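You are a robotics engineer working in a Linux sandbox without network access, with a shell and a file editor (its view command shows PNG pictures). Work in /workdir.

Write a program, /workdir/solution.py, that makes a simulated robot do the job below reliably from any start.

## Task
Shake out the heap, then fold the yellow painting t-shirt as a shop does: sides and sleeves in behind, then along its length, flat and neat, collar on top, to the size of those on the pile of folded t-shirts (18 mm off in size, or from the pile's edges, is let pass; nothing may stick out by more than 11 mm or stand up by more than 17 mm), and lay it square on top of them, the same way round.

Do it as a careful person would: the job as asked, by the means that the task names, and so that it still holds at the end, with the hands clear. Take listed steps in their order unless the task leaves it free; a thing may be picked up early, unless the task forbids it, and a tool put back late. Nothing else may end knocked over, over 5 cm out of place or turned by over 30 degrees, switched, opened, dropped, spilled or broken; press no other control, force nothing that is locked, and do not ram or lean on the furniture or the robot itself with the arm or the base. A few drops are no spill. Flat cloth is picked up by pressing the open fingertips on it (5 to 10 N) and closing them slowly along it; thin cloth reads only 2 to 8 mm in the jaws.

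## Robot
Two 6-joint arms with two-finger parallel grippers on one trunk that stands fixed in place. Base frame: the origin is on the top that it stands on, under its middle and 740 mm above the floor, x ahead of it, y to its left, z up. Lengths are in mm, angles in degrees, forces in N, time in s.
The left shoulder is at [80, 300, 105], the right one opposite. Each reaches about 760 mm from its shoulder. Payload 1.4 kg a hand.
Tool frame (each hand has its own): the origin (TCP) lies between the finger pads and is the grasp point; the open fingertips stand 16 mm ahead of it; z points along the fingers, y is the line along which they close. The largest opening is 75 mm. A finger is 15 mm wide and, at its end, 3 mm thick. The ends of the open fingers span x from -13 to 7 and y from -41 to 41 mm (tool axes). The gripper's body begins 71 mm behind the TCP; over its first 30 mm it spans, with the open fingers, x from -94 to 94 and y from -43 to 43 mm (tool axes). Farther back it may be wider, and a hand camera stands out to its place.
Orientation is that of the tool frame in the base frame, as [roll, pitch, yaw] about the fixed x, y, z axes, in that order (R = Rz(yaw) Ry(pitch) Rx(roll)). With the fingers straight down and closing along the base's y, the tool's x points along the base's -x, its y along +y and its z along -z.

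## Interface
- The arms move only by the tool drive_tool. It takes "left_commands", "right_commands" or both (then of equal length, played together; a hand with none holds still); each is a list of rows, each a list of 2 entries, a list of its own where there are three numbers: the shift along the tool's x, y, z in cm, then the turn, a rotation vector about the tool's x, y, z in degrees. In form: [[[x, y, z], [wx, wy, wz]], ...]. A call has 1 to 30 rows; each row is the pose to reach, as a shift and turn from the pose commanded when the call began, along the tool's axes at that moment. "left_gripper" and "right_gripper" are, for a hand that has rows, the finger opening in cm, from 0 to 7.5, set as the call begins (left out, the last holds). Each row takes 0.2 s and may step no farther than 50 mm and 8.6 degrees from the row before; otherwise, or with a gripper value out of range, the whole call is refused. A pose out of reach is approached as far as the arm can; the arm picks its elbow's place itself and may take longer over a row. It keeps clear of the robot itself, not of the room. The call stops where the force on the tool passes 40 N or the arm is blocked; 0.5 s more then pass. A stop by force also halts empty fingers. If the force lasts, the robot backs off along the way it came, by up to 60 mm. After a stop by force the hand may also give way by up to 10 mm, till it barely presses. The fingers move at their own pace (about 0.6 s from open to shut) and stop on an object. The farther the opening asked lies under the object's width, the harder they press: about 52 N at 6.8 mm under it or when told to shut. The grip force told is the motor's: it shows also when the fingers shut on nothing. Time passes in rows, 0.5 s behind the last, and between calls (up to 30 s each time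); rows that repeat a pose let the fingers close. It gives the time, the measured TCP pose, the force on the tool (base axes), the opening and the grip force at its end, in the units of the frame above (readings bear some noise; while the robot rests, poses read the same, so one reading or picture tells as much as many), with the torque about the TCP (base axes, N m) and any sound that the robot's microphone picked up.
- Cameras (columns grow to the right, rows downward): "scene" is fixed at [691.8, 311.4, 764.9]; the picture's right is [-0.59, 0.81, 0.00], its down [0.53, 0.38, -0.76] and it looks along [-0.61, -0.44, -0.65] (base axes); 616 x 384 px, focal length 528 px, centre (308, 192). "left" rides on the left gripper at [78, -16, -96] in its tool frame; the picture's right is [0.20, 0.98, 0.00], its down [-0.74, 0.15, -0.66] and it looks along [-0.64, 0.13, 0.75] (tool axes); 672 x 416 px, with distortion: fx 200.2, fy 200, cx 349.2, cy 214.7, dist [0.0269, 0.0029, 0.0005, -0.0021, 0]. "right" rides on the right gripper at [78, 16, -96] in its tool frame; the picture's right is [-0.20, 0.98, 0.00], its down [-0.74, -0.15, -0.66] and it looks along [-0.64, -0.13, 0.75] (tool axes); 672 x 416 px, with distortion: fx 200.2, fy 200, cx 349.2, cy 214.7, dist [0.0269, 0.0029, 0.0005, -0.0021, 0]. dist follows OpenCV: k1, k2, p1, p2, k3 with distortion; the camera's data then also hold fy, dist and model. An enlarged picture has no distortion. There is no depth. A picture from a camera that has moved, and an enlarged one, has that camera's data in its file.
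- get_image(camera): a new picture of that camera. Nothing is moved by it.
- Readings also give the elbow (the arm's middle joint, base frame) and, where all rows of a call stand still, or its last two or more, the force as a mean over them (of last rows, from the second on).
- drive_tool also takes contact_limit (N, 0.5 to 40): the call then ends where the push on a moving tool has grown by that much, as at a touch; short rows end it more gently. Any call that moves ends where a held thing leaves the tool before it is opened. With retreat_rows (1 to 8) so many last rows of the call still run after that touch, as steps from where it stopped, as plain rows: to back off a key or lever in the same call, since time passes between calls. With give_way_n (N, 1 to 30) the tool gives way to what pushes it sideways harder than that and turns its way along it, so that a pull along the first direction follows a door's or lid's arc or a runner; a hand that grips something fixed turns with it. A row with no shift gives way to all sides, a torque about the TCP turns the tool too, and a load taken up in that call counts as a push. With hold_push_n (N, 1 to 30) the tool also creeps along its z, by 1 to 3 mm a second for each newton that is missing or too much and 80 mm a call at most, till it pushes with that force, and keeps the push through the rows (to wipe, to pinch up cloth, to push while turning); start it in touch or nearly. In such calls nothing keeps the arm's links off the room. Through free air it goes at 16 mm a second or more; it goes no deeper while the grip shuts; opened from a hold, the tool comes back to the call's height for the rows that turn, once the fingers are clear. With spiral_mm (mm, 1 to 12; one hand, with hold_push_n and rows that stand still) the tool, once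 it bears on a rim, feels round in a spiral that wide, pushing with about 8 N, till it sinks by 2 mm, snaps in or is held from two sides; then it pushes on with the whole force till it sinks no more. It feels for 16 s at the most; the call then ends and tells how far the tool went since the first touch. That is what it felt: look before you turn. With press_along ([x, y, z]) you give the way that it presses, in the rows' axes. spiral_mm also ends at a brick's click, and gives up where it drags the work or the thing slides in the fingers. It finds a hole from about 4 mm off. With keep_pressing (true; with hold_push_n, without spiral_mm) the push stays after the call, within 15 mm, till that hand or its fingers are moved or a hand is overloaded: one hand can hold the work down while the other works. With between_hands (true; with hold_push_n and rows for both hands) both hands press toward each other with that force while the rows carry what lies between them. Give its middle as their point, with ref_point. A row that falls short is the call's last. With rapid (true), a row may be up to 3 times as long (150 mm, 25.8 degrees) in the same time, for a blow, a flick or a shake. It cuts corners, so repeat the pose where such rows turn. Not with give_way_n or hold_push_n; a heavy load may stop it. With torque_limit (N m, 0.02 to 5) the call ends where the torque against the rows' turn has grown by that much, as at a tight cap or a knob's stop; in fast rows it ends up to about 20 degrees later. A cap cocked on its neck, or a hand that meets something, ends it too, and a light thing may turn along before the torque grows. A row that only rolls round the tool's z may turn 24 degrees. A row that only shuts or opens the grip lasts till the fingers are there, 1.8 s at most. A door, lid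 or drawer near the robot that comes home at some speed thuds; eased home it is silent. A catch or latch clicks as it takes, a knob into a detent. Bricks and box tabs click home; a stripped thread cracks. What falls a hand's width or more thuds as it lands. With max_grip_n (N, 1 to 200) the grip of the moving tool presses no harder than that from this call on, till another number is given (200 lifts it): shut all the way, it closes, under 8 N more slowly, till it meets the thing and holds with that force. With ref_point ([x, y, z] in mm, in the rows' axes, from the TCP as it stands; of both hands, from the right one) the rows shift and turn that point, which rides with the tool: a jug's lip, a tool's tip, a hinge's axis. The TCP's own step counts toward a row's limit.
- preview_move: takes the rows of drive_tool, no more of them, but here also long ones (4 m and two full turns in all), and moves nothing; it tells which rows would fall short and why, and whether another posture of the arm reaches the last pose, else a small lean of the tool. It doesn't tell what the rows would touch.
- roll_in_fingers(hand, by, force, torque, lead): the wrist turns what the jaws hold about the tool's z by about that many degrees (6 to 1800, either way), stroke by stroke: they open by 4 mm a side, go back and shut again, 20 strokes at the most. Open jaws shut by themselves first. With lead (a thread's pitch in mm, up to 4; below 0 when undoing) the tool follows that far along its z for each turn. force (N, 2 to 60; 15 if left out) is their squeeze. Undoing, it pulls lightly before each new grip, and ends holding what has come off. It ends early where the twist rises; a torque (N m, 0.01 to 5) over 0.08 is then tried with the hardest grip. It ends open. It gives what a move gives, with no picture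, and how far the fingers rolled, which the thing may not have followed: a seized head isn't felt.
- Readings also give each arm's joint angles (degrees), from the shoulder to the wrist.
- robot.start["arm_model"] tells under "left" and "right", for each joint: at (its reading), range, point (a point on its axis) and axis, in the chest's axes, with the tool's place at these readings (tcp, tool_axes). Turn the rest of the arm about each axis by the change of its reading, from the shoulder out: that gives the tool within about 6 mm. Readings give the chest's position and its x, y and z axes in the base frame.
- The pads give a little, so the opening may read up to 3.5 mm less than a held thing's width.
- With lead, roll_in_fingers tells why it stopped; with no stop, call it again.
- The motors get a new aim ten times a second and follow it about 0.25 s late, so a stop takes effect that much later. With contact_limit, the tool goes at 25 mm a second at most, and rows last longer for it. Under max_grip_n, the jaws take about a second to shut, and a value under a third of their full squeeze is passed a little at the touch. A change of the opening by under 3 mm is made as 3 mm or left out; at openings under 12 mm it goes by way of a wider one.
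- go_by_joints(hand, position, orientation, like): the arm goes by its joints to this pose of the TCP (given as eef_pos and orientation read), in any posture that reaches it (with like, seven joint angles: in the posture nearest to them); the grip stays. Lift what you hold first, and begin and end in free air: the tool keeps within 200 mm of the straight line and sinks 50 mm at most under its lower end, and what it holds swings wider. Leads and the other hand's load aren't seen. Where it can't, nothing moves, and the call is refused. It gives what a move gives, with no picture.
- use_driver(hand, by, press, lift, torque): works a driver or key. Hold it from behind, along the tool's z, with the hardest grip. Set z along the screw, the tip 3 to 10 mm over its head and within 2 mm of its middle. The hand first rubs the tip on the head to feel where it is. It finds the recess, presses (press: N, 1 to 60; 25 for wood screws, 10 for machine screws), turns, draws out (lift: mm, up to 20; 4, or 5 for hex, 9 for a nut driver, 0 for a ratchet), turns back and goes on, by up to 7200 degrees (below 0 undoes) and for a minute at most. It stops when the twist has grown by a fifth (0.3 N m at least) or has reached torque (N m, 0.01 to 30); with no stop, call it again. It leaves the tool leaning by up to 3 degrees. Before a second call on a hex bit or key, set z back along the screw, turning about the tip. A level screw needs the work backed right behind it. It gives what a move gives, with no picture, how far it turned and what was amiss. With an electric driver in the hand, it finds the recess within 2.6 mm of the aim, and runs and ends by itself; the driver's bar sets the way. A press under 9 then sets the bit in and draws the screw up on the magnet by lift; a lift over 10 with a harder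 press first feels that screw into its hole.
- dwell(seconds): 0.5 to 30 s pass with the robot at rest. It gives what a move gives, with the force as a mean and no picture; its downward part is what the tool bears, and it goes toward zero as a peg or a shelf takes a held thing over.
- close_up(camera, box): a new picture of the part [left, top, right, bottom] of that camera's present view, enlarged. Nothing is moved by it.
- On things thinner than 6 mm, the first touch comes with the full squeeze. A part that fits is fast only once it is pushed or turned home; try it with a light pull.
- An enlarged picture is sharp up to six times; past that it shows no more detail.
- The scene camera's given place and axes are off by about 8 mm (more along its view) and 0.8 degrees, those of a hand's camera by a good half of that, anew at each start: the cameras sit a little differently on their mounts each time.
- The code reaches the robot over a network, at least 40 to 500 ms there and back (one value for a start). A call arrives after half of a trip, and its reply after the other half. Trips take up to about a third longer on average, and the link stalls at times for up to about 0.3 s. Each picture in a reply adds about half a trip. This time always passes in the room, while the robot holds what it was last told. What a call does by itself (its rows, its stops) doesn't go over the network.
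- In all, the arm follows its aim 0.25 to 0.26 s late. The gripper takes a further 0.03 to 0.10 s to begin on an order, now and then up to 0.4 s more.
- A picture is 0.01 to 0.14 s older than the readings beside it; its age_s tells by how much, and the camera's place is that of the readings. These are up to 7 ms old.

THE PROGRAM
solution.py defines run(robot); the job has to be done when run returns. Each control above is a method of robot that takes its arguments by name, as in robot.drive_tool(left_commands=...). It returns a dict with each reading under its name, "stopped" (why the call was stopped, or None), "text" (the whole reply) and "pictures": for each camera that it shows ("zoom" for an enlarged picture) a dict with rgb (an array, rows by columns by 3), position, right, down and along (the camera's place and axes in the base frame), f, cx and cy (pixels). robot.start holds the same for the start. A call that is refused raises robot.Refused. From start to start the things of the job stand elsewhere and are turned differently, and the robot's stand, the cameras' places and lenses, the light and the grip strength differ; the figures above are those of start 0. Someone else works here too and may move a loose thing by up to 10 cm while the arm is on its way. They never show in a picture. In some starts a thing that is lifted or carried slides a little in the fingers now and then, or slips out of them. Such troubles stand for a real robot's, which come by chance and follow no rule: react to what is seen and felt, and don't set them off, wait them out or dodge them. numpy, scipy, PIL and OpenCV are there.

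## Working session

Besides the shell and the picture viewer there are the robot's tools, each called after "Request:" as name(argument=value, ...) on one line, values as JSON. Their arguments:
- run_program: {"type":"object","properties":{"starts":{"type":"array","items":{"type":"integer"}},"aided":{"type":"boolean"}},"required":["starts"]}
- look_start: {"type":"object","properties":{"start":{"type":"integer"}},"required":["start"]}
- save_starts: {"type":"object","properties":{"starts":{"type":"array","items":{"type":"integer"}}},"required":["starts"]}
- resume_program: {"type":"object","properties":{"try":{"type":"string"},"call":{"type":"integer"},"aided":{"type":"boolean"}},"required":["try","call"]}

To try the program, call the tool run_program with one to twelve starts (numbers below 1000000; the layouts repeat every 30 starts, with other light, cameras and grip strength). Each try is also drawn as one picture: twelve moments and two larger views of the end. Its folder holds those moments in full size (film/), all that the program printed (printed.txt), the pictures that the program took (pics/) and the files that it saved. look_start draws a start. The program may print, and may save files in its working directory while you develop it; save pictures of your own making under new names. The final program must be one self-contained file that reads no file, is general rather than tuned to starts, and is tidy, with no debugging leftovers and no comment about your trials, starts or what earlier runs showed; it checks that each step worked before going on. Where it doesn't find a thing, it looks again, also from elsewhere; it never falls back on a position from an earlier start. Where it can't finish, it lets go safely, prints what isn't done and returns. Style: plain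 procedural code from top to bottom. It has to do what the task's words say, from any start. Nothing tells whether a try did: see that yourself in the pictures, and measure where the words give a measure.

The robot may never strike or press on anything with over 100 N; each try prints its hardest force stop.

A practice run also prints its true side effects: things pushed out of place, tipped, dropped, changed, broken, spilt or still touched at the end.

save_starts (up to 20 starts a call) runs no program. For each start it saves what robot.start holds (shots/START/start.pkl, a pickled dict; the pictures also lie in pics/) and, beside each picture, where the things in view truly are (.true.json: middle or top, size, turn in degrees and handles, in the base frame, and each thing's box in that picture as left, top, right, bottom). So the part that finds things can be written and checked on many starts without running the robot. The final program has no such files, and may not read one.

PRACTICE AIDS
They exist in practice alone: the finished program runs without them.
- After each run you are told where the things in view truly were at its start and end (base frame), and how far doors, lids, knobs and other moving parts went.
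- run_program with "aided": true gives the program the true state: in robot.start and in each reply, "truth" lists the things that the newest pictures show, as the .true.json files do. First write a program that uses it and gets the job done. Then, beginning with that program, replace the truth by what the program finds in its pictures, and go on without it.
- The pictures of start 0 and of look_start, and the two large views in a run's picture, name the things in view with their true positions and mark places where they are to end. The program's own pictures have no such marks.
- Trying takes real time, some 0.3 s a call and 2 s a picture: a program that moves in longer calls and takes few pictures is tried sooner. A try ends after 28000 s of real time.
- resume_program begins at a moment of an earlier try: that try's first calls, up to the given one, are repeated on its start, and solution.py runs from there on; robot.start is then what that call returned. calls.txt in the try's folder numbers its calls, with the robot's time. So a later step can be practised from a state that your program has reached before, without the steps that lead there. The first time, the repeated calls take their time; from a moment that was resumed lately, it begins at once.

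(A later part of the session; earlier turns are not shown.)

```bash
cd /workdir; ls; ls tools runs; cat mk.sh; wc -l tools/*.py; cat tools/lib1.py
```

```text
mk.sh
pics
runs
shots
solution.py
start0
tools
view
runs:
002_start1
004_start20
005_start17
005_start20
006_start11
006_start17
006_start18
006_start20
007_start0
007_start1
007_start11
007_start17
007_start2
007_start20
007_start3
007_start5
008_start10
008_start11
008_start13
008_start17
008_start18
008_start20
009_start0
009_start1
009_start10
009_start11
009_start2
009_start3
009_start4
009_start5
009_start6
009_start7
009_start8
009_start9

tools:
exp.py
fake.py
kin.py
lib0.py
lib1.py
lib2.py
lib3.py
lib4.py
manh.py
mont.py
pstat.py
pv.py
sheet.py
transl.py
views.py
views2.py
cd /workdir; cat tools/lib1.py tools/lib2.py tools/lib3.py $( [ -f tools/lib4.py ] && echo tools/lib4.py ) tools/exp.py > solution.py
  221 tools/exp.py
   43 tools/fake.py
   33 tools/kin.py
  123 tools/lib0.py
  268 tools/lib1.py
  215 tools/lib2.py
  188 tools/lib3.py
   72 tools/lib4.py
   50 tools/manh.py
   14 tools/mont.py
   19 tools/pstat.py
   15 tools/pv.py
   17 tools/sheet.py
   24 tools/transl.py
   36 tools/views.py
   17 tools/views2.py
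 1355 total
import time
import numpy as np
import cv2
from scipy.ndimage import gaussian_filter1d, maximum_filter1d
from scipy.spatial.transform import Rotation as Rot

HANDS = ("left", "right")
JOINTS = [0, 1, 3, 4, 5, 6]
TIP = 16
S = {}


def log(*a):
    with open("log.txt", "a") as f:
        print(*a, file=f)


def turn(axis, angle):
    k = np.array([[0, -axis[2], axis[1]], [axis[2], 0, -axis[0]], [-axis[1], axis[0], 0]])
    return np.eye(3) + np.sin(angle) * k + (1 - np.cos(angle)) * k @ k


def rotvec(R):
    return Rot.from_matrix(R).as_rotvec()


def fk(h, q):
    m = S["arm"][h]
    R, t, axes, points = np.eye(3), np.zeros(3), [], []
    for k in range(6):
        axes.append(R @ m["axis"][k])
        points.append(R @ m["point"][k] + t)
        Q = turn(m["axis"][k], np.radians(q[k] - m["at"][k]))
        t = t + R @ (m["point"][k] - Q @ m["point"][k])
        R = R @ Q
    return R @ m["tcp"] + t, R @ m["tool"], np.array(axes), np.array(points)


def link_angles(m, p, R):
    """Closed-form angles of the six links for tool poses (any leading shape), and how far the arm is stretched."""
    wrist = p + R @ m["wrist"] - m["point"][0] * [1, 1, 0]
    az = np.arctan2(wrist[..., 1], wrist[..., 0])
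    out = np.stack([np.cos(az), np.sin(az), 0 * az], -1)
    side = np.cross([0, 0, 1], out)
    hinge = np.cross(R[..., 2], side)
    hinge = hinge / np.maximum(np.linalg.norm(hinge, axis=-1, keepdims=True), 1e-9)
    link = np.cross(side, hinge)
    fore, upper, short = m["lengths"]
    r = np.sum((wrist - short * link) * out, -1) - m["shoulder"]
    z = (wrist - short * link)[..., 2] - m["point"][1][2]
    d = np.hypot(r, z)
    a2 = np.arctan2(r, z) - np.arccos(np.clip((upper ** 2 + d * d - fore ** 2) / (2 * upper * d), -1, 1))
    a3 = np.arccos(np.clip((d * d - upper ** 2 - fore ** 2) / (2 * upper * fore), -1, 1))
    a4 = np.pi / 2 - np.arctan2(link[..., 2], np.sum(link * out, -1)) - a2 - a3
    a5 = np.arcsin(np.sum(R[..., 2] * side, -1))
    a6 = np.arctan2(np.sum(hinge * R[..., 1], -1), -np.sum(hinge * R[..., 0], -1))
    return np.degrees(np.stack([az, a2, a3, a4, a5, a6], -1)), d / (upper + fore)


def ik(h, p, R):
    """Joint angles for tool poses, and their least margin to the joints' limits in degrees."""
    m = S["arm"][h]
    angles, stretch = link_angles(m, p, R)
    q = m["at"] + m["sign"] * ((angles - m["angles"] + 180) % 360 - 180)
    margin = np.minimum(q - m["range"][:, 0], m["range"][:, 1] - q).min(-1)
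    return q, np.minimum(margin, (0.999 - stretch) * 400)


def base_az(h, p):
    b = S["arm"][h]["point"][0]
    return np.degrees(np.arctan2(p[1] - b[1], p[0] - b[0]))


def ori(yaw, tilt=0, roll=0):
    """Fingers down, leaning by tilt toward yaw; with no roll the jaws close across that direction."""
    return Rot.from_euler("ZYZ", [yaw, 180 - tilt, roll], degrees=True).as_matrix()


def within_reach(h, p, R, margin=5):
    """The orientation nearest to R, leaned outward from the shoulder, that the arm can take at p."""
    az = np.radians(base_az(h, p))
    leans = Rot.from_rotvec(np.radians(np.arange(0, 131))[:, None] * [np.sin(az), -np.cos(az), 0]).as_matrix() @ R
    margins = ik(h, p, leans)[1]
    return leans[np.argmax(margins >= min(margin, margins.max()))]


def pose(h):
    r = S["last"]
    return np.array(r[h + "_eef_pos"], float), Rot.from_euler("xyz", r[h + "_orientation"], degrees=True).as_matrix()


def joints(h):
    return np.array(S["last"][h + "_joint angles"], float)[JOINTS]


def show(tag=""):
    r = S["last"]
    s = "%s t=%.1f/%.0f" % (tag, r["clock"], time.time() - S["t0"])
    for h in HANDS:
        p, R = pose(h)
        if np.abs(p - S.get("p" + h, 0)).max() > .8 or abs(r[h + "_opening"] - S.get("o" + h, 0)) > .8:
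            s += " | %s %s e%s/%.0f tilt%.0f F%s o%.1f g%.0f" % (h[0], p.round().astype(int), (S["cmd"][h][0] - p).round().astype(int), np.degrees(np.linalg.norm(rotvec(S["cmd"][h][1].T @ R))), np.degrees(np.arccos(-R[2, 2])), np.round(r[h + "_ft_force"]).astype(int), r[h + "_opening"], r[h + "_finger_force"])
        S["p" + h], S["o" + h] = p, r[h + "_opening"]
    s += " c%.0f" % clearance({h: joints(h) for h in HANDS})
    log(s, "STOP " + str(r["stopped"]) if r["stopped"] else "")
    extra = [l for l in r["text"].splitlines() if not l.startswith(("left_", "right_", "left joints", "right joints", "clock", "chest", "truth"))]
    if extra:
        log("     ", " ".join(extra)[:300])


def drive(paths, grip=None, tag="", **options):
    n = max(len(v) for v in paths.values())
    paths = {h: list(v) + [v[-1]] * (n - len(v)) for h, v in paths.items()}
    for first in range(0, n, 30):
        args = {}
        for h, poses in paths.items():
            p0, R0 = S["cmd"][h]
            args[h + "_commands"] = [[(R0.T @ (p - p0) / 10).tolist(), np.degrees(rotvec(R0.T @ R)).tolist()] for p, R in poses[first:first + 30]]
            g = grip.get(h) if isinstance(grip, dict) else grip
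            if g is not None:
                args[h + "_gripper"] = g / 10
        S["last"] = S["robot"].drive_tool(**args, **options)
        for h, poses in paths.items():
            S["cmd"][h] = poses[first:first + 30][-1]
        show(tag)
        cut_short = S["last"]["stopped"] or "out of reach" in S["last"]["text"]
        if cut_short or "hold_push_n" in options:
            settle(paths)
        if cut_short:
            return False
    return True


def settle(hands):
    for h in hands:
        S["cmd"][h] = pose(h)


def follow(curves, step=40, swing=7.5, hold=0, samples=40, **options):
    """Moves the hands together along curves s -> pose, in the fewest rows that keep to step and swing."""
    grid = np.linspace(0, 1, samples + 1)
    dense = {h: [c(s) for s in grid] for h, c in curves.items()}
    cost = np.full(samples, 1e-6)
    for poses in dense.values():
        p, R = np.array([a[0] for a in poses]), Rot.from_matrix([a[1] for a in poses])
        cost = np.maximum.reduce([cost, np.linalg.norm(np.diff(p, axis=0), axis=1) / step, np.degrees((R[:-1].inv() * R[1:]).magnitude()) / swing])
    total = np.r_[0, np.cumsum(cost)]
    n = int(np.ceil(total[-1]))
    at = np.interp(np.minimum(np.arange(1, n + 1 + hold), n) * total[-1] / n, total, np.arange(samples + 1))
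    first = np.minimum(at.astype(int), samples - 1)
    return drive({h: [between(d[i], d[i + 1], a - i) for i, a in zip(first, at)] for h, d in dense.items()}, **options)


def between(a, b, s):
    return a[0] + s * (b[0] - a[0]), a[1] @ Rot.from_rotvec(s * rotvec(a[1].T @ b[1])).as_matrix()


def aim(h, p, R):
    """The pose to command so that the fingertips are truly at p, turned as near to R as the arm allows."""
    p = np.asarray(p, float)
    error = tool_error(h, ik(h, p - TIP * R[:, 2], within_reach(h, p - TIP * R[:, 2], R))[0])
    p = p - TIP * (error @ within_reach(h, p - TIP * R[:, 2], error.T @ R))[:, 2]
    return p, within_reach(h, p, error.T @ R)


def fingertips(h):
    p, R = pose(h)
    return p + TIP * (tool_error(h, joints(h)) @ R)[:, 2]


def hull_spheres(h, q):
    p, R, _, points = fk(h, q)
    hand = np.array([[0, 0, 0, 22], [0, 0, -45, 35], [50, 0, -90, 46], [0, 0, -95, 46], [-50, 0, -90, 46], [-44, 0, -150, 48], [85, 0, -100, 35]], float)
    links = [np.r_[a + s * (b - a), 48] for a, b in ((points[1], points[2]), (points[2], points[3])) for s in (0.25, 0.5, 0.75, 1)]
    return np.vstack([np.c_[p + hand[:, :3] @ R.T, hand[:, 3]], links, np.r_[p + R @ S["arm"][h]["wrist"], 50]])


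def clearance(q):
    a, b = (hull_spheres(h, q[h]) for h in HANDS)
    return (np.linalg.norm(a[:, None, :3] - b[:, :3], axis=2) - a[:, None, 3] - b[:, 3]).min()


def move(*stations, rows=None, **options):
    """Straight pieces through stations, each a dict hand -> (place, orientation); with rows, at least one row to each."""
    if rows:
        paths = {h: [S["cmd"][h]] for h in stations[0]}
        for station in stations:
            goals = {h: aim(h, *g) for h, g in station.items()}
            n = int(1 + max(max(np.linalg.norm(g[0] - paths[h][-1][0]) / 48, np.linalg.norm(rotvec(g[1].T @ paths[h][-1][1])) / 0.145) for h, g in goals.items()))
            for h, g in goals.items():
                paths[h] += [between(paths[h][-1], g, (k + 1) / n) for k in range(n)]
        return drive({h: p[1:] for h, p in paths.items()}, **{k: v for k, v in options.items() if k not in ("step", "swing")})

    def curve(h):
        way = [S["cmd"][h]] + [aim(h, *st[h]) for st in stations]

        def at(s):
            i = min(int(s * len(stations)), len(stations) - 1)
            p, R = between(way[i], way[i + 1], s * len(stations) - i)
            return p, within_reach(h, p, R, 3) if s > 0 else R
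        return at
    return follow({h: curve(h) for h in stations[0]}, samples=8 * len(stations), **options)


def joint_line(h, q1):
    start, q0 = S["cmd"][h], joints(h)
    p0, R0 = fk(h, q0)[:2]
    dp, w = start[0] - p0, rotvec(R0.T @ start[1])

    def curve(s):
        p, R = fk(h, q0 + s * (np.asarray(q1) - q0))[:2]
        return p + (1 - s) * dp, R @ Rot.from_rotvec((1 - s) * w).as_matrix()
    return curve


def resync(hands):
    """In free air a hand rests near its command; a wide gap means that the command was lost track of."""
    settle([h for h in hands if np.linalg.norm(S["cmd"][h][0] - pose(h)[0]) > 7 or np.linalg.norm(rotvec(S["cmd"][h][1].T @ pose(h)[1])) > 0.035])


def swing_to(goals, step=70, swing=16, **options):
    resync(goals)
    curves = {h: joint_line(h, ik(h, *aim(h, *g))[0] if len(g) == 2 else g) for h, g in goals.items()}
    return follow(curves, step=step, swing=swing, rapid=True, **options)


def still(hands, n=1, **options):
    return drive({h: [S["cmd"][h]] * n for h in hands}, **options)


def truth(r=None, name="yellow"):
    t = (r or S["last"]).get("truth")
    t = [x for x in t or [] if name in x["name"]]
    return t[0] if t else None


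def tr():
    t = truth()
    if t is None:
        return None
    log("   T", np.int32(t["own_corners"]).tolist(), np.int32(t["neck"]).tolist(), t["lies_open"], t["top_z"])
    return np.array(t["own_corners"])


def begin(robot):
    S.update(robot=robot, last=robot.start, t0=time.time(), arm={})
    chest = np.array([0, 0, round(robot.start["chest position"][2])])
    for h in HANDS:
        m = robot.start["arm_model"][h]
        axis = np.array(m["axis"], float)[JOINTS]
        S["arm"][h] = dict(at=np.array(m["at"], float)[JOINTS], range=np.array(m["range"], float)[JOINTS],
                           axis=axis / np.linalg.norm(axis, axis=1)[:, None], point=np.array(m["point"], float)[JOINTS] + chest,
                           tcp=np.array(m["tcp"], float) + chest, tool=Rot.from_matrix(np.array(m["tool_axes"]).T).as_matrix())
        m = S["arm"][h]
        point, axis = m["point"], m["axis"]
        wrist = point[5] + axis[5] * ((point[4] - point[5]) @ axis[5])
        m["wrist"] = m["tool"].T @ (wrist - m["tcp"])
        m["shoulder"] = np.linalg.norm((point[1] - point[0])[:2])
        m["lengths"] = np.linalg.norm([point[3] - point[2], point[2] - point[1], wrist - point[3]], axis=1)
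        m["angles"] = link_angles(m, m["tcp"], m["tool"])[0]
        m["sign"] = np.sign([axis[0][2], 1, 1, 1, axis[4] @ np.cross(m["tool"][:, 2], axis[1]), axis[5] @ m["tool"][:, 2]])
    S["cmd"] = {h: pose(h) for h in HANDS}
    S["offsets"] = {h: np.zeros(6) for h in HANDS}


def start_no():
    import os
    return int(os.getcwd().split("start")[-1].split("_")[0])
```

```bash
cd /workdir; cat tools/lib2.py tools/lib3.py
```

```text
# ---------------------------------------------------------------- cameras

FINGERS = {"left": [(283, 172), (295, 172), (298, 300), (300, 325), (385, 325), (394, 190), (414, 190), (520, 340), (520, 416), (135, 416), (135, 300)],
           "right": [(280, 196), (298, 196), (312, 315), (395, 315), (392, 176), (408, 176), (528, 290), (528, 416), (174, 416), (174, 345)]}
OVERVIEW = {"left": np.array([-1., -8, 66, 81, 47, 99]), "right": np.array([0., -5, 67, 83, 51, 95])}
SPREAD = np.radians([1.0, 3, 3, 3.5, 0.4, 0.4])
X0, Y0, CELL, SHAPE = 680, 660, 2.0, (370, 570)


def pixel_rays(pic, uv):
    K = np.array([[pic["f"], 0, pic["cx"]], [0, pic.get("fy", pic["f"]), pic["cy"]], [0, 0, 1]])
    xy = cv2.undistortPoints(np.asarray(uv, float).reshape(-1, 1, 2) + 0.5, K, np.asarray(pic.get("dist", np.zeros(5)), float)).reshape(-1, 2)
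    d = np.c_[xy, np.ones(len(xy))] @ pic["axes"].T
    return d / np.linalg.norm(d, axis=1)[:, None]


def project(pic, points):
    d = (points - pic["position"]) @ pic["axes"]
    z = np.maximum(d[..., 2], 1e-3)
    x, y = np.clip(d[..., 0] / z, -9, 9), np.clip(d[..., 1] / z, -9, 9)
    k = pic.get("dist", np.zeros(5))
    r2 = x * x + y * y
    g = 1 + k[0] * r2 + k[1] * r2 * r2
    u = pic["cx"] - 0.5 + pic["f"] * (x * g + 2 * k[2] * x * y + k[3] * (r2 + 2 * x * x))
    v = pic["cy"] - 0.5 + pic.get("fy", pic["f"]) * (y * g + k[2] * (r2 + 2 * y * y) + 2 * k[3] * x * y)
    return u.astype(np.float32), v.astype(np.float32)


def finger_mask(h):
    return cv2.dilate(cv2.fillPoly(np.zeros((416, 672), np.uint8), [np.array(FINGERS[h])], 1), disc(4)) > 0


def edge_planes(pic):
    grey = cv2.cvtColor(pic["rgb"], cv2.COLOR_RGB2GRAY)
    found = cv2.createLineSegmentDetector(cv2.LSD_REFINE_STD, 0.8, 0.8, 1.2).detect((255 * (grey / 255) ** 0.6).astype(np.uint8))[0]
    ends = np.zeros((0, 4)) if found is None else found.reshape(-1, 4)
    rgb = pic["rgb"].astype(float)
    skip = cv2.dilate((pic["blocked"] | is_yellow(rgb) | is_red(rgb)).astype(np.uint8), np.ones((9, 9), np.uint8))
    u, v = np.clip((ends[:, :2] + ends[:, 2:]) / 2, 0, [grey.shape[1] - 1, grey.shape[0] - 1]).astype(int).T
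    ends = ends[(np.linalg.norm(ends[:, :2] - ends[:, 2:], axis=1) > 18) & (skip[v, u] == 0)]
    if not len(ends):
        return np.zeros((0, 3)), np.zeros(0)
    normals = np.cross(pixel_rays(pic, ends[:, :2]), pixel_rays(pic, ends[:, 2:]))
    size = np.linalg.norm(normals, axis=1)
    return normals / size[:, None], size


def error_axes(h, q):
    p, R, axes, points = fk(h, q)
    sag = axes[1] * np.radians(0.003) * (np.linalg.norm((p - points[0])[:2]) - 400)
    return np.c_[axes[0], axes[1], axes[4], R[:, 2], R[:, 0], R[:, 1]], sag


def square_up(views, x, spread, rounds=12):
    for k in range(rounds):
        H, g, score = np.diag(spread ** -2.0), -x / spread ** 2, 0
        for normals, size, basis, fixed in views:
            m = normals @ Rot.from_rotvec(basis @ x + fixed).as_matrix().T
            nearest = np.abs(m).argmin(1)
            r = m[np.arange(len(m)), nearest]
            sigma = (0.002 + 0.0012 / size) * (1 + 3 * 0.6 ** k)
            w = 1 / sigma ** 2 / (1 + (r / sigma / 2) ** 2) ** 2
            J = np.cross(m, np.eye(3)[nearest]) @ basis
            H, g = H + J.T @ (J * w[:, None]), g - J.T @ (w * r)
            score += np.sum(np.minimum(size, 0.5) * np.exp(-(r / 0.012) ** 2))
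        x = x + np.linalg.solve(H, g)
    return x, score - 0.03 * np.sum((x / spread) ** 2)


def calibrate(h):
    views = S["edges"][h]
    grid = np.radians(np.arange(-9, 9.1, 1.0))
    tries = np.zeros((len(grid) ** 3, 6))
    tries[:, 1:4] = np.stack(np.meshgrid(grid, grid, grid), -1).reshape(-1, 3)
    score = 0
    for normals, size, basis, fixed in views:
        R = Rot.from_rotvec(tries @ basis.T + fixed).as_matrix()
        r = np.abs(R @ normals.T).min(1)
        score = score + np.exp(-(r / 0.018) ** 2) @ np.minimum(size, 0.5)
    S["offsets"][h] = max((square_up(views, tries[i], SPREAD) for i in np.argsort(-score)[:8]), key=lambda t: t[1])[0]


def tool_error(h, q):
    basis, sag = error_axes(h, q)
    return Rot.from_rotvec(basis[:, :4] @ S["offsets"][h][:4] + sag).as_matrix()


def prepare(cam, pic):
    pic = dict(pic, cam=cam, position=np.array(pic["position"], float))
    pic["axes"] = Rot.from_matrix(np.array([pic["right"], pic["down"], pic["along"]]).T).as_matrix()
    pic["blocked"] = finger_mask(cam) if cam in HANDS and "dist" in pic else np.zeros(pic["rgb"].shape[:2], bool)
    return pic


def note_edges(h, pic=None):
    pic = prepare(h, pic or S["robot"].get_image(camera=h)["pictures"][h])
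    S["edges"][h].append(edge_planes(pic) + error_axes(h, joints(h)))
    return pic


def correct(h, pic, refine=True):
    basis, sag = error_axes(h, joints(h))
    w = basis @ S["offsets"][h] + sag
    if refine:
        w = w + square_up([edge_planes(pic) + (np.eye(3), w)], np.zeros(3), np.radians([0.3] * 3), 6)[0]
    R, tcp = Rot.from_rotvec(w).as_matrix(), pose(h)[0]
    return dict(pic, axes=R @ pic["axes"], position=tcp + R @ (pic["position"] - tcp))


def photo(h):
    r = S["robot"].get_image(camera=h)
    if r.get("truth"): S["last"]["truth"] = r["truth"]
    return correct(h, prepare(h, r["pictures"][h]))


def is_yellow(rgb):
    r, g, b = np.moveaxis(rgb + 3.0, -1, 0)
    return (b < 0.52 * g) & (g > 0.6 * r) & (g < 0.98 * r) & (g > 25)


def is_red(rgb):
    r, g, b = np.moveaxis(rgb + 3.0, -1, 0)
    return (g < 0.58 * r) & (b < 0.58 * r) & (b > 0.55 * g) & (r > 60)


def cells(z=0):
    x, y = np.meshgrid(X0 - CELL * np.arange(SHAPE[0]), Y0 - CELL * np.arange(SHAPE[1]), indexing="ij")
    return np.stack([x, y, np.full(SHAPE, float(z))], -1)


def to_cell(p):
    p = np.asarray(p, float)
    return np.stack([(Y0 - p[..., 1]) / CELL, (X0 - p[..., 0]) / CELL], -1)


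def from_cell(c):
    c = np.asarray(c, float)
    return np.stack([X0 - CELL * c[..., 1], Y0 - CELL * c[..., 0]], -1)


def plan_view(pic, z=3):
    u, v = project(pic, cells(z))
    free = (~pic["blocked"]).astype(np.uint8)
    free[:4], free[-2:], free[:, :2], free[:, -2:] = 0, 0, 0, 0
    return cv2.remap(pic["rgb"], u, v, cv2.INTER_LINEAR), cv2.remap(free, u, v, cv2.INTER_NEAREST) > 0


def keep(name, thing):
    import pickle
    S["n"] = S.get("n", 0) + 1
    pickle.dump(thing, open("%02d_%s.pkl" % (S["n"], name), "wb"))


def merge(pics, z=3):
    """Plan picture and the shirt's outline: what every camera that sees a spot takes for the shirt."""
    yes, no, colour, weight = np.zeros(SHAPE, bool), np.zeros(SHAPE, bool), 0, 0
    for pic in pics:
        rgb, free = plan_view(pic, z)
        own = fill(is_yellow(rgb.astype(float)) & free)
        yes, no = yes | own, no | (free & ~own)
        colour, weight = colour + rgb * free[..., None].astype(float), weight + free[..., None]
    mask = cv2.morphologyEx((yes & ~no).astype(np.uint8), cv2.MORPH_CLOSE, disc(4))
    return (colour / np.maximum(weight, 1)).astype(np.uint8), fill(mask)


def disc(r):
    return cv2.getStructuringElement(cv2.MORPH_ELLIPSE, (2 * r + 1, 2 * r + 1))


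def fill(mask):
    """The largest blob, with its holes filled."""
    outlines = cv2.findContours(mask.astype(np.uint8), cv2.RETR_EXTERNAL, cv2.CHAIN_APPROX_NONE)[0]
    return cv2.drawContours(np.zeros(mask.shape, np.uint8), sorted(outlines, key=cv2.contourArea)[-1:], -1, 1, -1) > 0


def outline(mask):
    return from_cell(max(cv2.findContours(mask.astype(np.uint8), cv2.RETR_EXTERNAL, cv2.CHAIN_APPROX_NONE)[0], key=len)[:, 0])


def overview(name="view"):
    for attempt in range(4):
        arrived = swing_to(OVERVIEW, grip=75, hold=1, tag="overview")
        if arrived and all(np.abs(joints(h) - OVERVIEW[h]).max() < 4 for h in HANDS):
            break
        if arrived:
            continue
        for h in HANDS:
            p, R = fk(h, [0, 10, 65, 70, 90, 0])[:2]
            S["last"] = S["robot"].go_by_joints(hand=h, position=p.tolist(), orientation=Rot.from_matrix(R).as_euler("xyz", degrees=True).tolist())
            show("home")
        settle(HANDS)
    pics = [photo(h) for h in HANDS]
    rgb, mask = merge(pics)
    keep(name, (pics, S["last"].get("truth"), S.get("held")))
    cv2.imwrite("%02d_%s.png" % (S["n"], name), rgb[20:350, 150:550, ::-1])
    log("VIEW", S["n"], name, "area %.2f" % (mask.sum() * CELL ** 2 / 175000))
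    tr()
    return rgb, mask


def set_up_cameras():
    S["edges"] = {h: [] for h in HANDS}
    for h in HANDS:
        note_edges(h, S["robot"].start["pictures"][h])
    for q in ({h: np.array([0., 0, 65, 70, 90, s * -80]) for h, s in zip(HANDS, (1, 1))}, {h: np.array([0., 0, 65, 70, 90, 0]) for h in HANDS}, OVERVIEW):
        swing_to(q, hold=1, tag="calib")
        for h in HANDS:
            note_edges(h)
    for h in HANDS:
        calibrate(h)
        log("offsets", h, np.degrees(S["offsets"][h]).round(1))




# ---------------------------------------------------------------- handling the cloth

P = dict(opening=36, inset=20, quick=False)


def unit(v):
    return np.asarray(v, float) / max(np.linalg.norm(v), 1e-9)


def heading(v):
    return np.degrees(np.arctan2(v[1], v[0]))


def way(angle):
    return np.array([np.cos(np.radians(angle)), np.sin(np.radians(angle))])


def hand_yaw(h, p, jaw, later=0):
    """Of the two turns of the hand that close the jaws along jaw, the one that leaves the wrist most room."""
    az = base_az(h, p) - later / 2
    return az + (jaw - 90 - az + 90) % 180 - 90


def leaning(yaw, lean=(0, 0)):
    """The hand turned by yaw, its fingers pointing down and, by as many degrees as lean is long, along lean."""
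    return Rot.from_rotvec([lean[1], -lean[0], 0], degrees=True).as_matrix() @ ori(yaw)


def easy_lean(h, p, yaw, lean):
    """As much of the lean as the arm can give at p without strain."""
    for share in (1, 0.8, 0.6, 0.4, 0.2):
        R = leaning(yaw, share * np.asarray(lean, float))
        q, margin = ik(h, p - TIP * R[:, 2], within_reach(h, p - TIP * R[:, 2], R))
        if margin > 4 and q[1] > -55 and abs(q[0]) < 95 and q[2] < 160:
            return R
    return ori(yaw)


def opening(h):
    return S["last"][h + "_opening"]


def holds(h):
    return 0.9 < opening(h) < 30


def pinch(targets, z=0, width=None):
    """Presses the open fingertips on the cloth, shuts them and tells which hands hold; hand -> (place, orientation)."""
    def at(height):
        return {h: (np.r_[p, z + height], R) for h, (p, R) in targets.items()}
    if not swing_to(at(75), grip=width or P["opening"], hold=1, tag="over"):
        return []
    for h in targets:
        S["cmd"][h] = (S["cmd"][h][0] + [0.7, 0.7, 0] * (pose(h)[0] - S["cmd"][h][0]), S["cmd"][h][1])
    move(at(32), at(12), at(5), at(-1), step=45, swing=8, rows=4, tag="press")
    if P["quick"]:
        drive({h: [S["cmd"][h]] * 6 + [(S["cmd"][h][0] + [0, 0, 10], S["cmd"][h][1])] for h in targets}, grip=0, tag="shut")
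    else:
        still(targets, 1, grip=0, tag="shut")
    return [h for h in targets if holds(h)]


def true_turn(h):
    return tool_error(h, joints(h)) @ S["cmd"][h][1]


def let_go(hands, away=(0, 0, 70), width=None):
    still(hands, 1, grip=width or P["opening"], tag="open")
    move({h: (fingertips(h) + away, true_turn(h)) for h in hands}, step=45, tag="off")


def shake(hands, d=(-110, 0, -20), n=2):
    def curve(h, p0, R0):
        def at(s):
            p = p0 + np.array(d) * np.sin(s * n * np.pi) ** 2
            return p, within_reach(h, p, R0, 3)
        return at
    follow({h: curve(h, *S["cmd"][h]) for h in hands}, step=np.linalg.norm(d) / 1.95, swing=22, rapid=True, tag="shake")


def lag():
    return sum(s * (S["cmd"][h][0] - pose(h)[0])[1] for h, s in zip(HANDS, (1, -1)))


def swivel_of(grips):
    return (90 - heading(grips["left"][0] - grips["right"][0]) + 180) % 360 - 180


def spread_out(grips, lay, y=-40):
    """Lifts the shirt by two places, draws it taut, shakes it and drags it out on the table."""
    swivel = swivel_of(grips)
    yaws = {h: hand_yaw(h, p, jaw, swivel) for h, (p, jaw) in grips.items()}
    got = pinch({h: (p, ori(yaws[h])) for h, (p, jaw) in grips.items()})
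    half = np.linalg.norm(grips["left"][0] - grips["right"][0]) / 2 - 10
    yaws = {h: np.clip(yaws[h] + swivel, *limits) for h, limits in zip(HANDS, ((-70, 45), (-45, 70)))}

    def pair(x, z, shift=0, angle=0):
        if not angle:
            x = max(x, 60 + np.sqrt(max((138 + z / 6) ** 2 - (300 - abs(y) - half) ** 2, 0)))
        return {h: (np.r_[[x, y + shift] + s * half * way(90 + angle), z], ori(max(yaws[h] + angle, base_az(h, [x, y]) - 90))) for h, s in zip(HANDS, (1, -1))}

    def both():
        return all(holds(h) for h in HANDS)
    if got:
        move({h: (np.r_[grips[h][0], 60], true_turn(h)) for h in HANDS}, grip=0, step=45, tag="lift")
    if both():
        move(pair(340, 200), pair(380, 380), step=48, swing=8.2, tag="up")
    while both() and lag() < 12 and half < 265:
        half += 20 if lay != "out" else 28
        move(pair(380, 380), hold=1, tag="stretch")
    if both():
        half -= max(lag() - 8, 0) / 2
        log("half", half)
        move(pair(380, 440 if lay == "out" else 505), step=48, swing=8.2, tag="high")
        shake(HANDS)
    path = {"in": [(570, 490), (570, 330), (440, 150), (260, 70), (170, 40), (110, 8)],
            "out": [(220, 420), (220, 330), (350, 150), (505, 8)],
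            "aside": [(350, 480, -60, -45), (345, 330, -50, -65), (345, 140, 20, -85), (340, 8, 90, -90)]}[lay]
    if both():
        move(*[pair(*station) for station in path], step=48, swing=8.2, tag="lay")
    got = [h for h in HANDS if holds(h)]
    S["held"] = {h: fingertips(h)[:2] for h in got}
    if len(got) == 1:
        hang_out(got[0])
    else:
        if got and lag() > 6 and lay != "aside":
            half -= lag() / 2
            move(pair(*path[-1]), tag="slack")
        let_go(HANDS)
    return len(got) == 2


def stand_aside(h):
    swing_to({h: np.array([-10. if h == "left" else 10., 0, 65, 70, 90, 0])}, grip=75, tag="aside")


def hang_out(h):
    """Lifts the shirt by one place, shakes it and drags it out across the table."""
    side = 1 if h == "left" else -1
    stand_aside(HANDS[h == "left"])
    move({h: ([320, -60, 300], ori(-side * 50))}, {h: ([320, -130 * side - 60, 510], ori(-side * 50))}, step=48, swing=8.2, tag="up")
    shake([h], (0, 110 * side, -20))
    end = np.array([320, -60 + 220 * side, 10])
    move({h: ([320, -60 - 150 * side, 400], ori(-side * 50))}, {h: ([320, -60 + 10 * side, 150], ori(-side * 40))}, {h: (end, ori(-side * 20))}, step=48, swing=8.2, tag="lay")
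    S["held"] = {h: end[:2]}
    let_go([h])


def grip_at(mask, p, inset=20, across=True):
    """Where and how to pinch the shirt at the part of its outline nearest to p: (place, direction of the jaws)."""
    points, edge = mask_points(mask), outline(mask)
    p = edge[np.argmin(np.linalg.norm(edge - p, axis=1))]
    near = points[np.linalg.norm(points - p, axis=1) < 50]
    d = unit(near.mean(0) - p)
    narrow = len(near) * CELL ** 2 < 1500
    return p + (inset + 5 * narrow) * d, heading(d) + 90 * (narrow or not across)


def can_pinch(h, p, yaw):
    p_tool, R = aim(h, np.r_[p, 0], ori(yaw))
    q, margin = ik(h, p_tool, R)
    return q if margin >= 3 and R[2, 2] < -0.82 and p[0] < 535 and np.linalg.norm(p - S["arm"][h]["point"][0][:2]) > 128 else None


def room_for(grips):
    """The least clearance between the arms on their way to two grips; far below zero where one is out of reach."""
    swivel = swivel_of(grips)
    q = {h: can_pinch(h, p, hand_yaw(h, p, jaw, swivel)) for h, (p, jaw) in grips.items()}
    if abs(swivel) > 115 or any(v is None for v in q.values()):
        return -100
    return min(clearance({h: OVERVIEW[h] + s * (q[h] - OVERVIEW[h]) for h in HANDS}) for s in (0.5, 0.75, 0.9, 1))


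def two_grips(mask, left, right):
    for inset in (P["inset"], P["inset"] + 15):
        for across in ((True, True), (True, False), (False, True), (False, False)):
            grips = {h: grip_at(mask, p, inset, a) for h, p, a in zip(HANDS, (left, right), across)}
            grips = {h: (p, jaw if np.linalg.norm(p - S["arm"][h]["point"][0][:2]) < 510 else base_az(h, p) + 90) for h, (p, jaw) in grips.items()}
            if room_for(grips) > 55:
                return grips
    return None


def either_way(mask, a, b):
    a, b = sorted((a, b), key=lambda p: -p[1])
    return two_grips(mask, a, b) or two_grips(mask, b, a)
```

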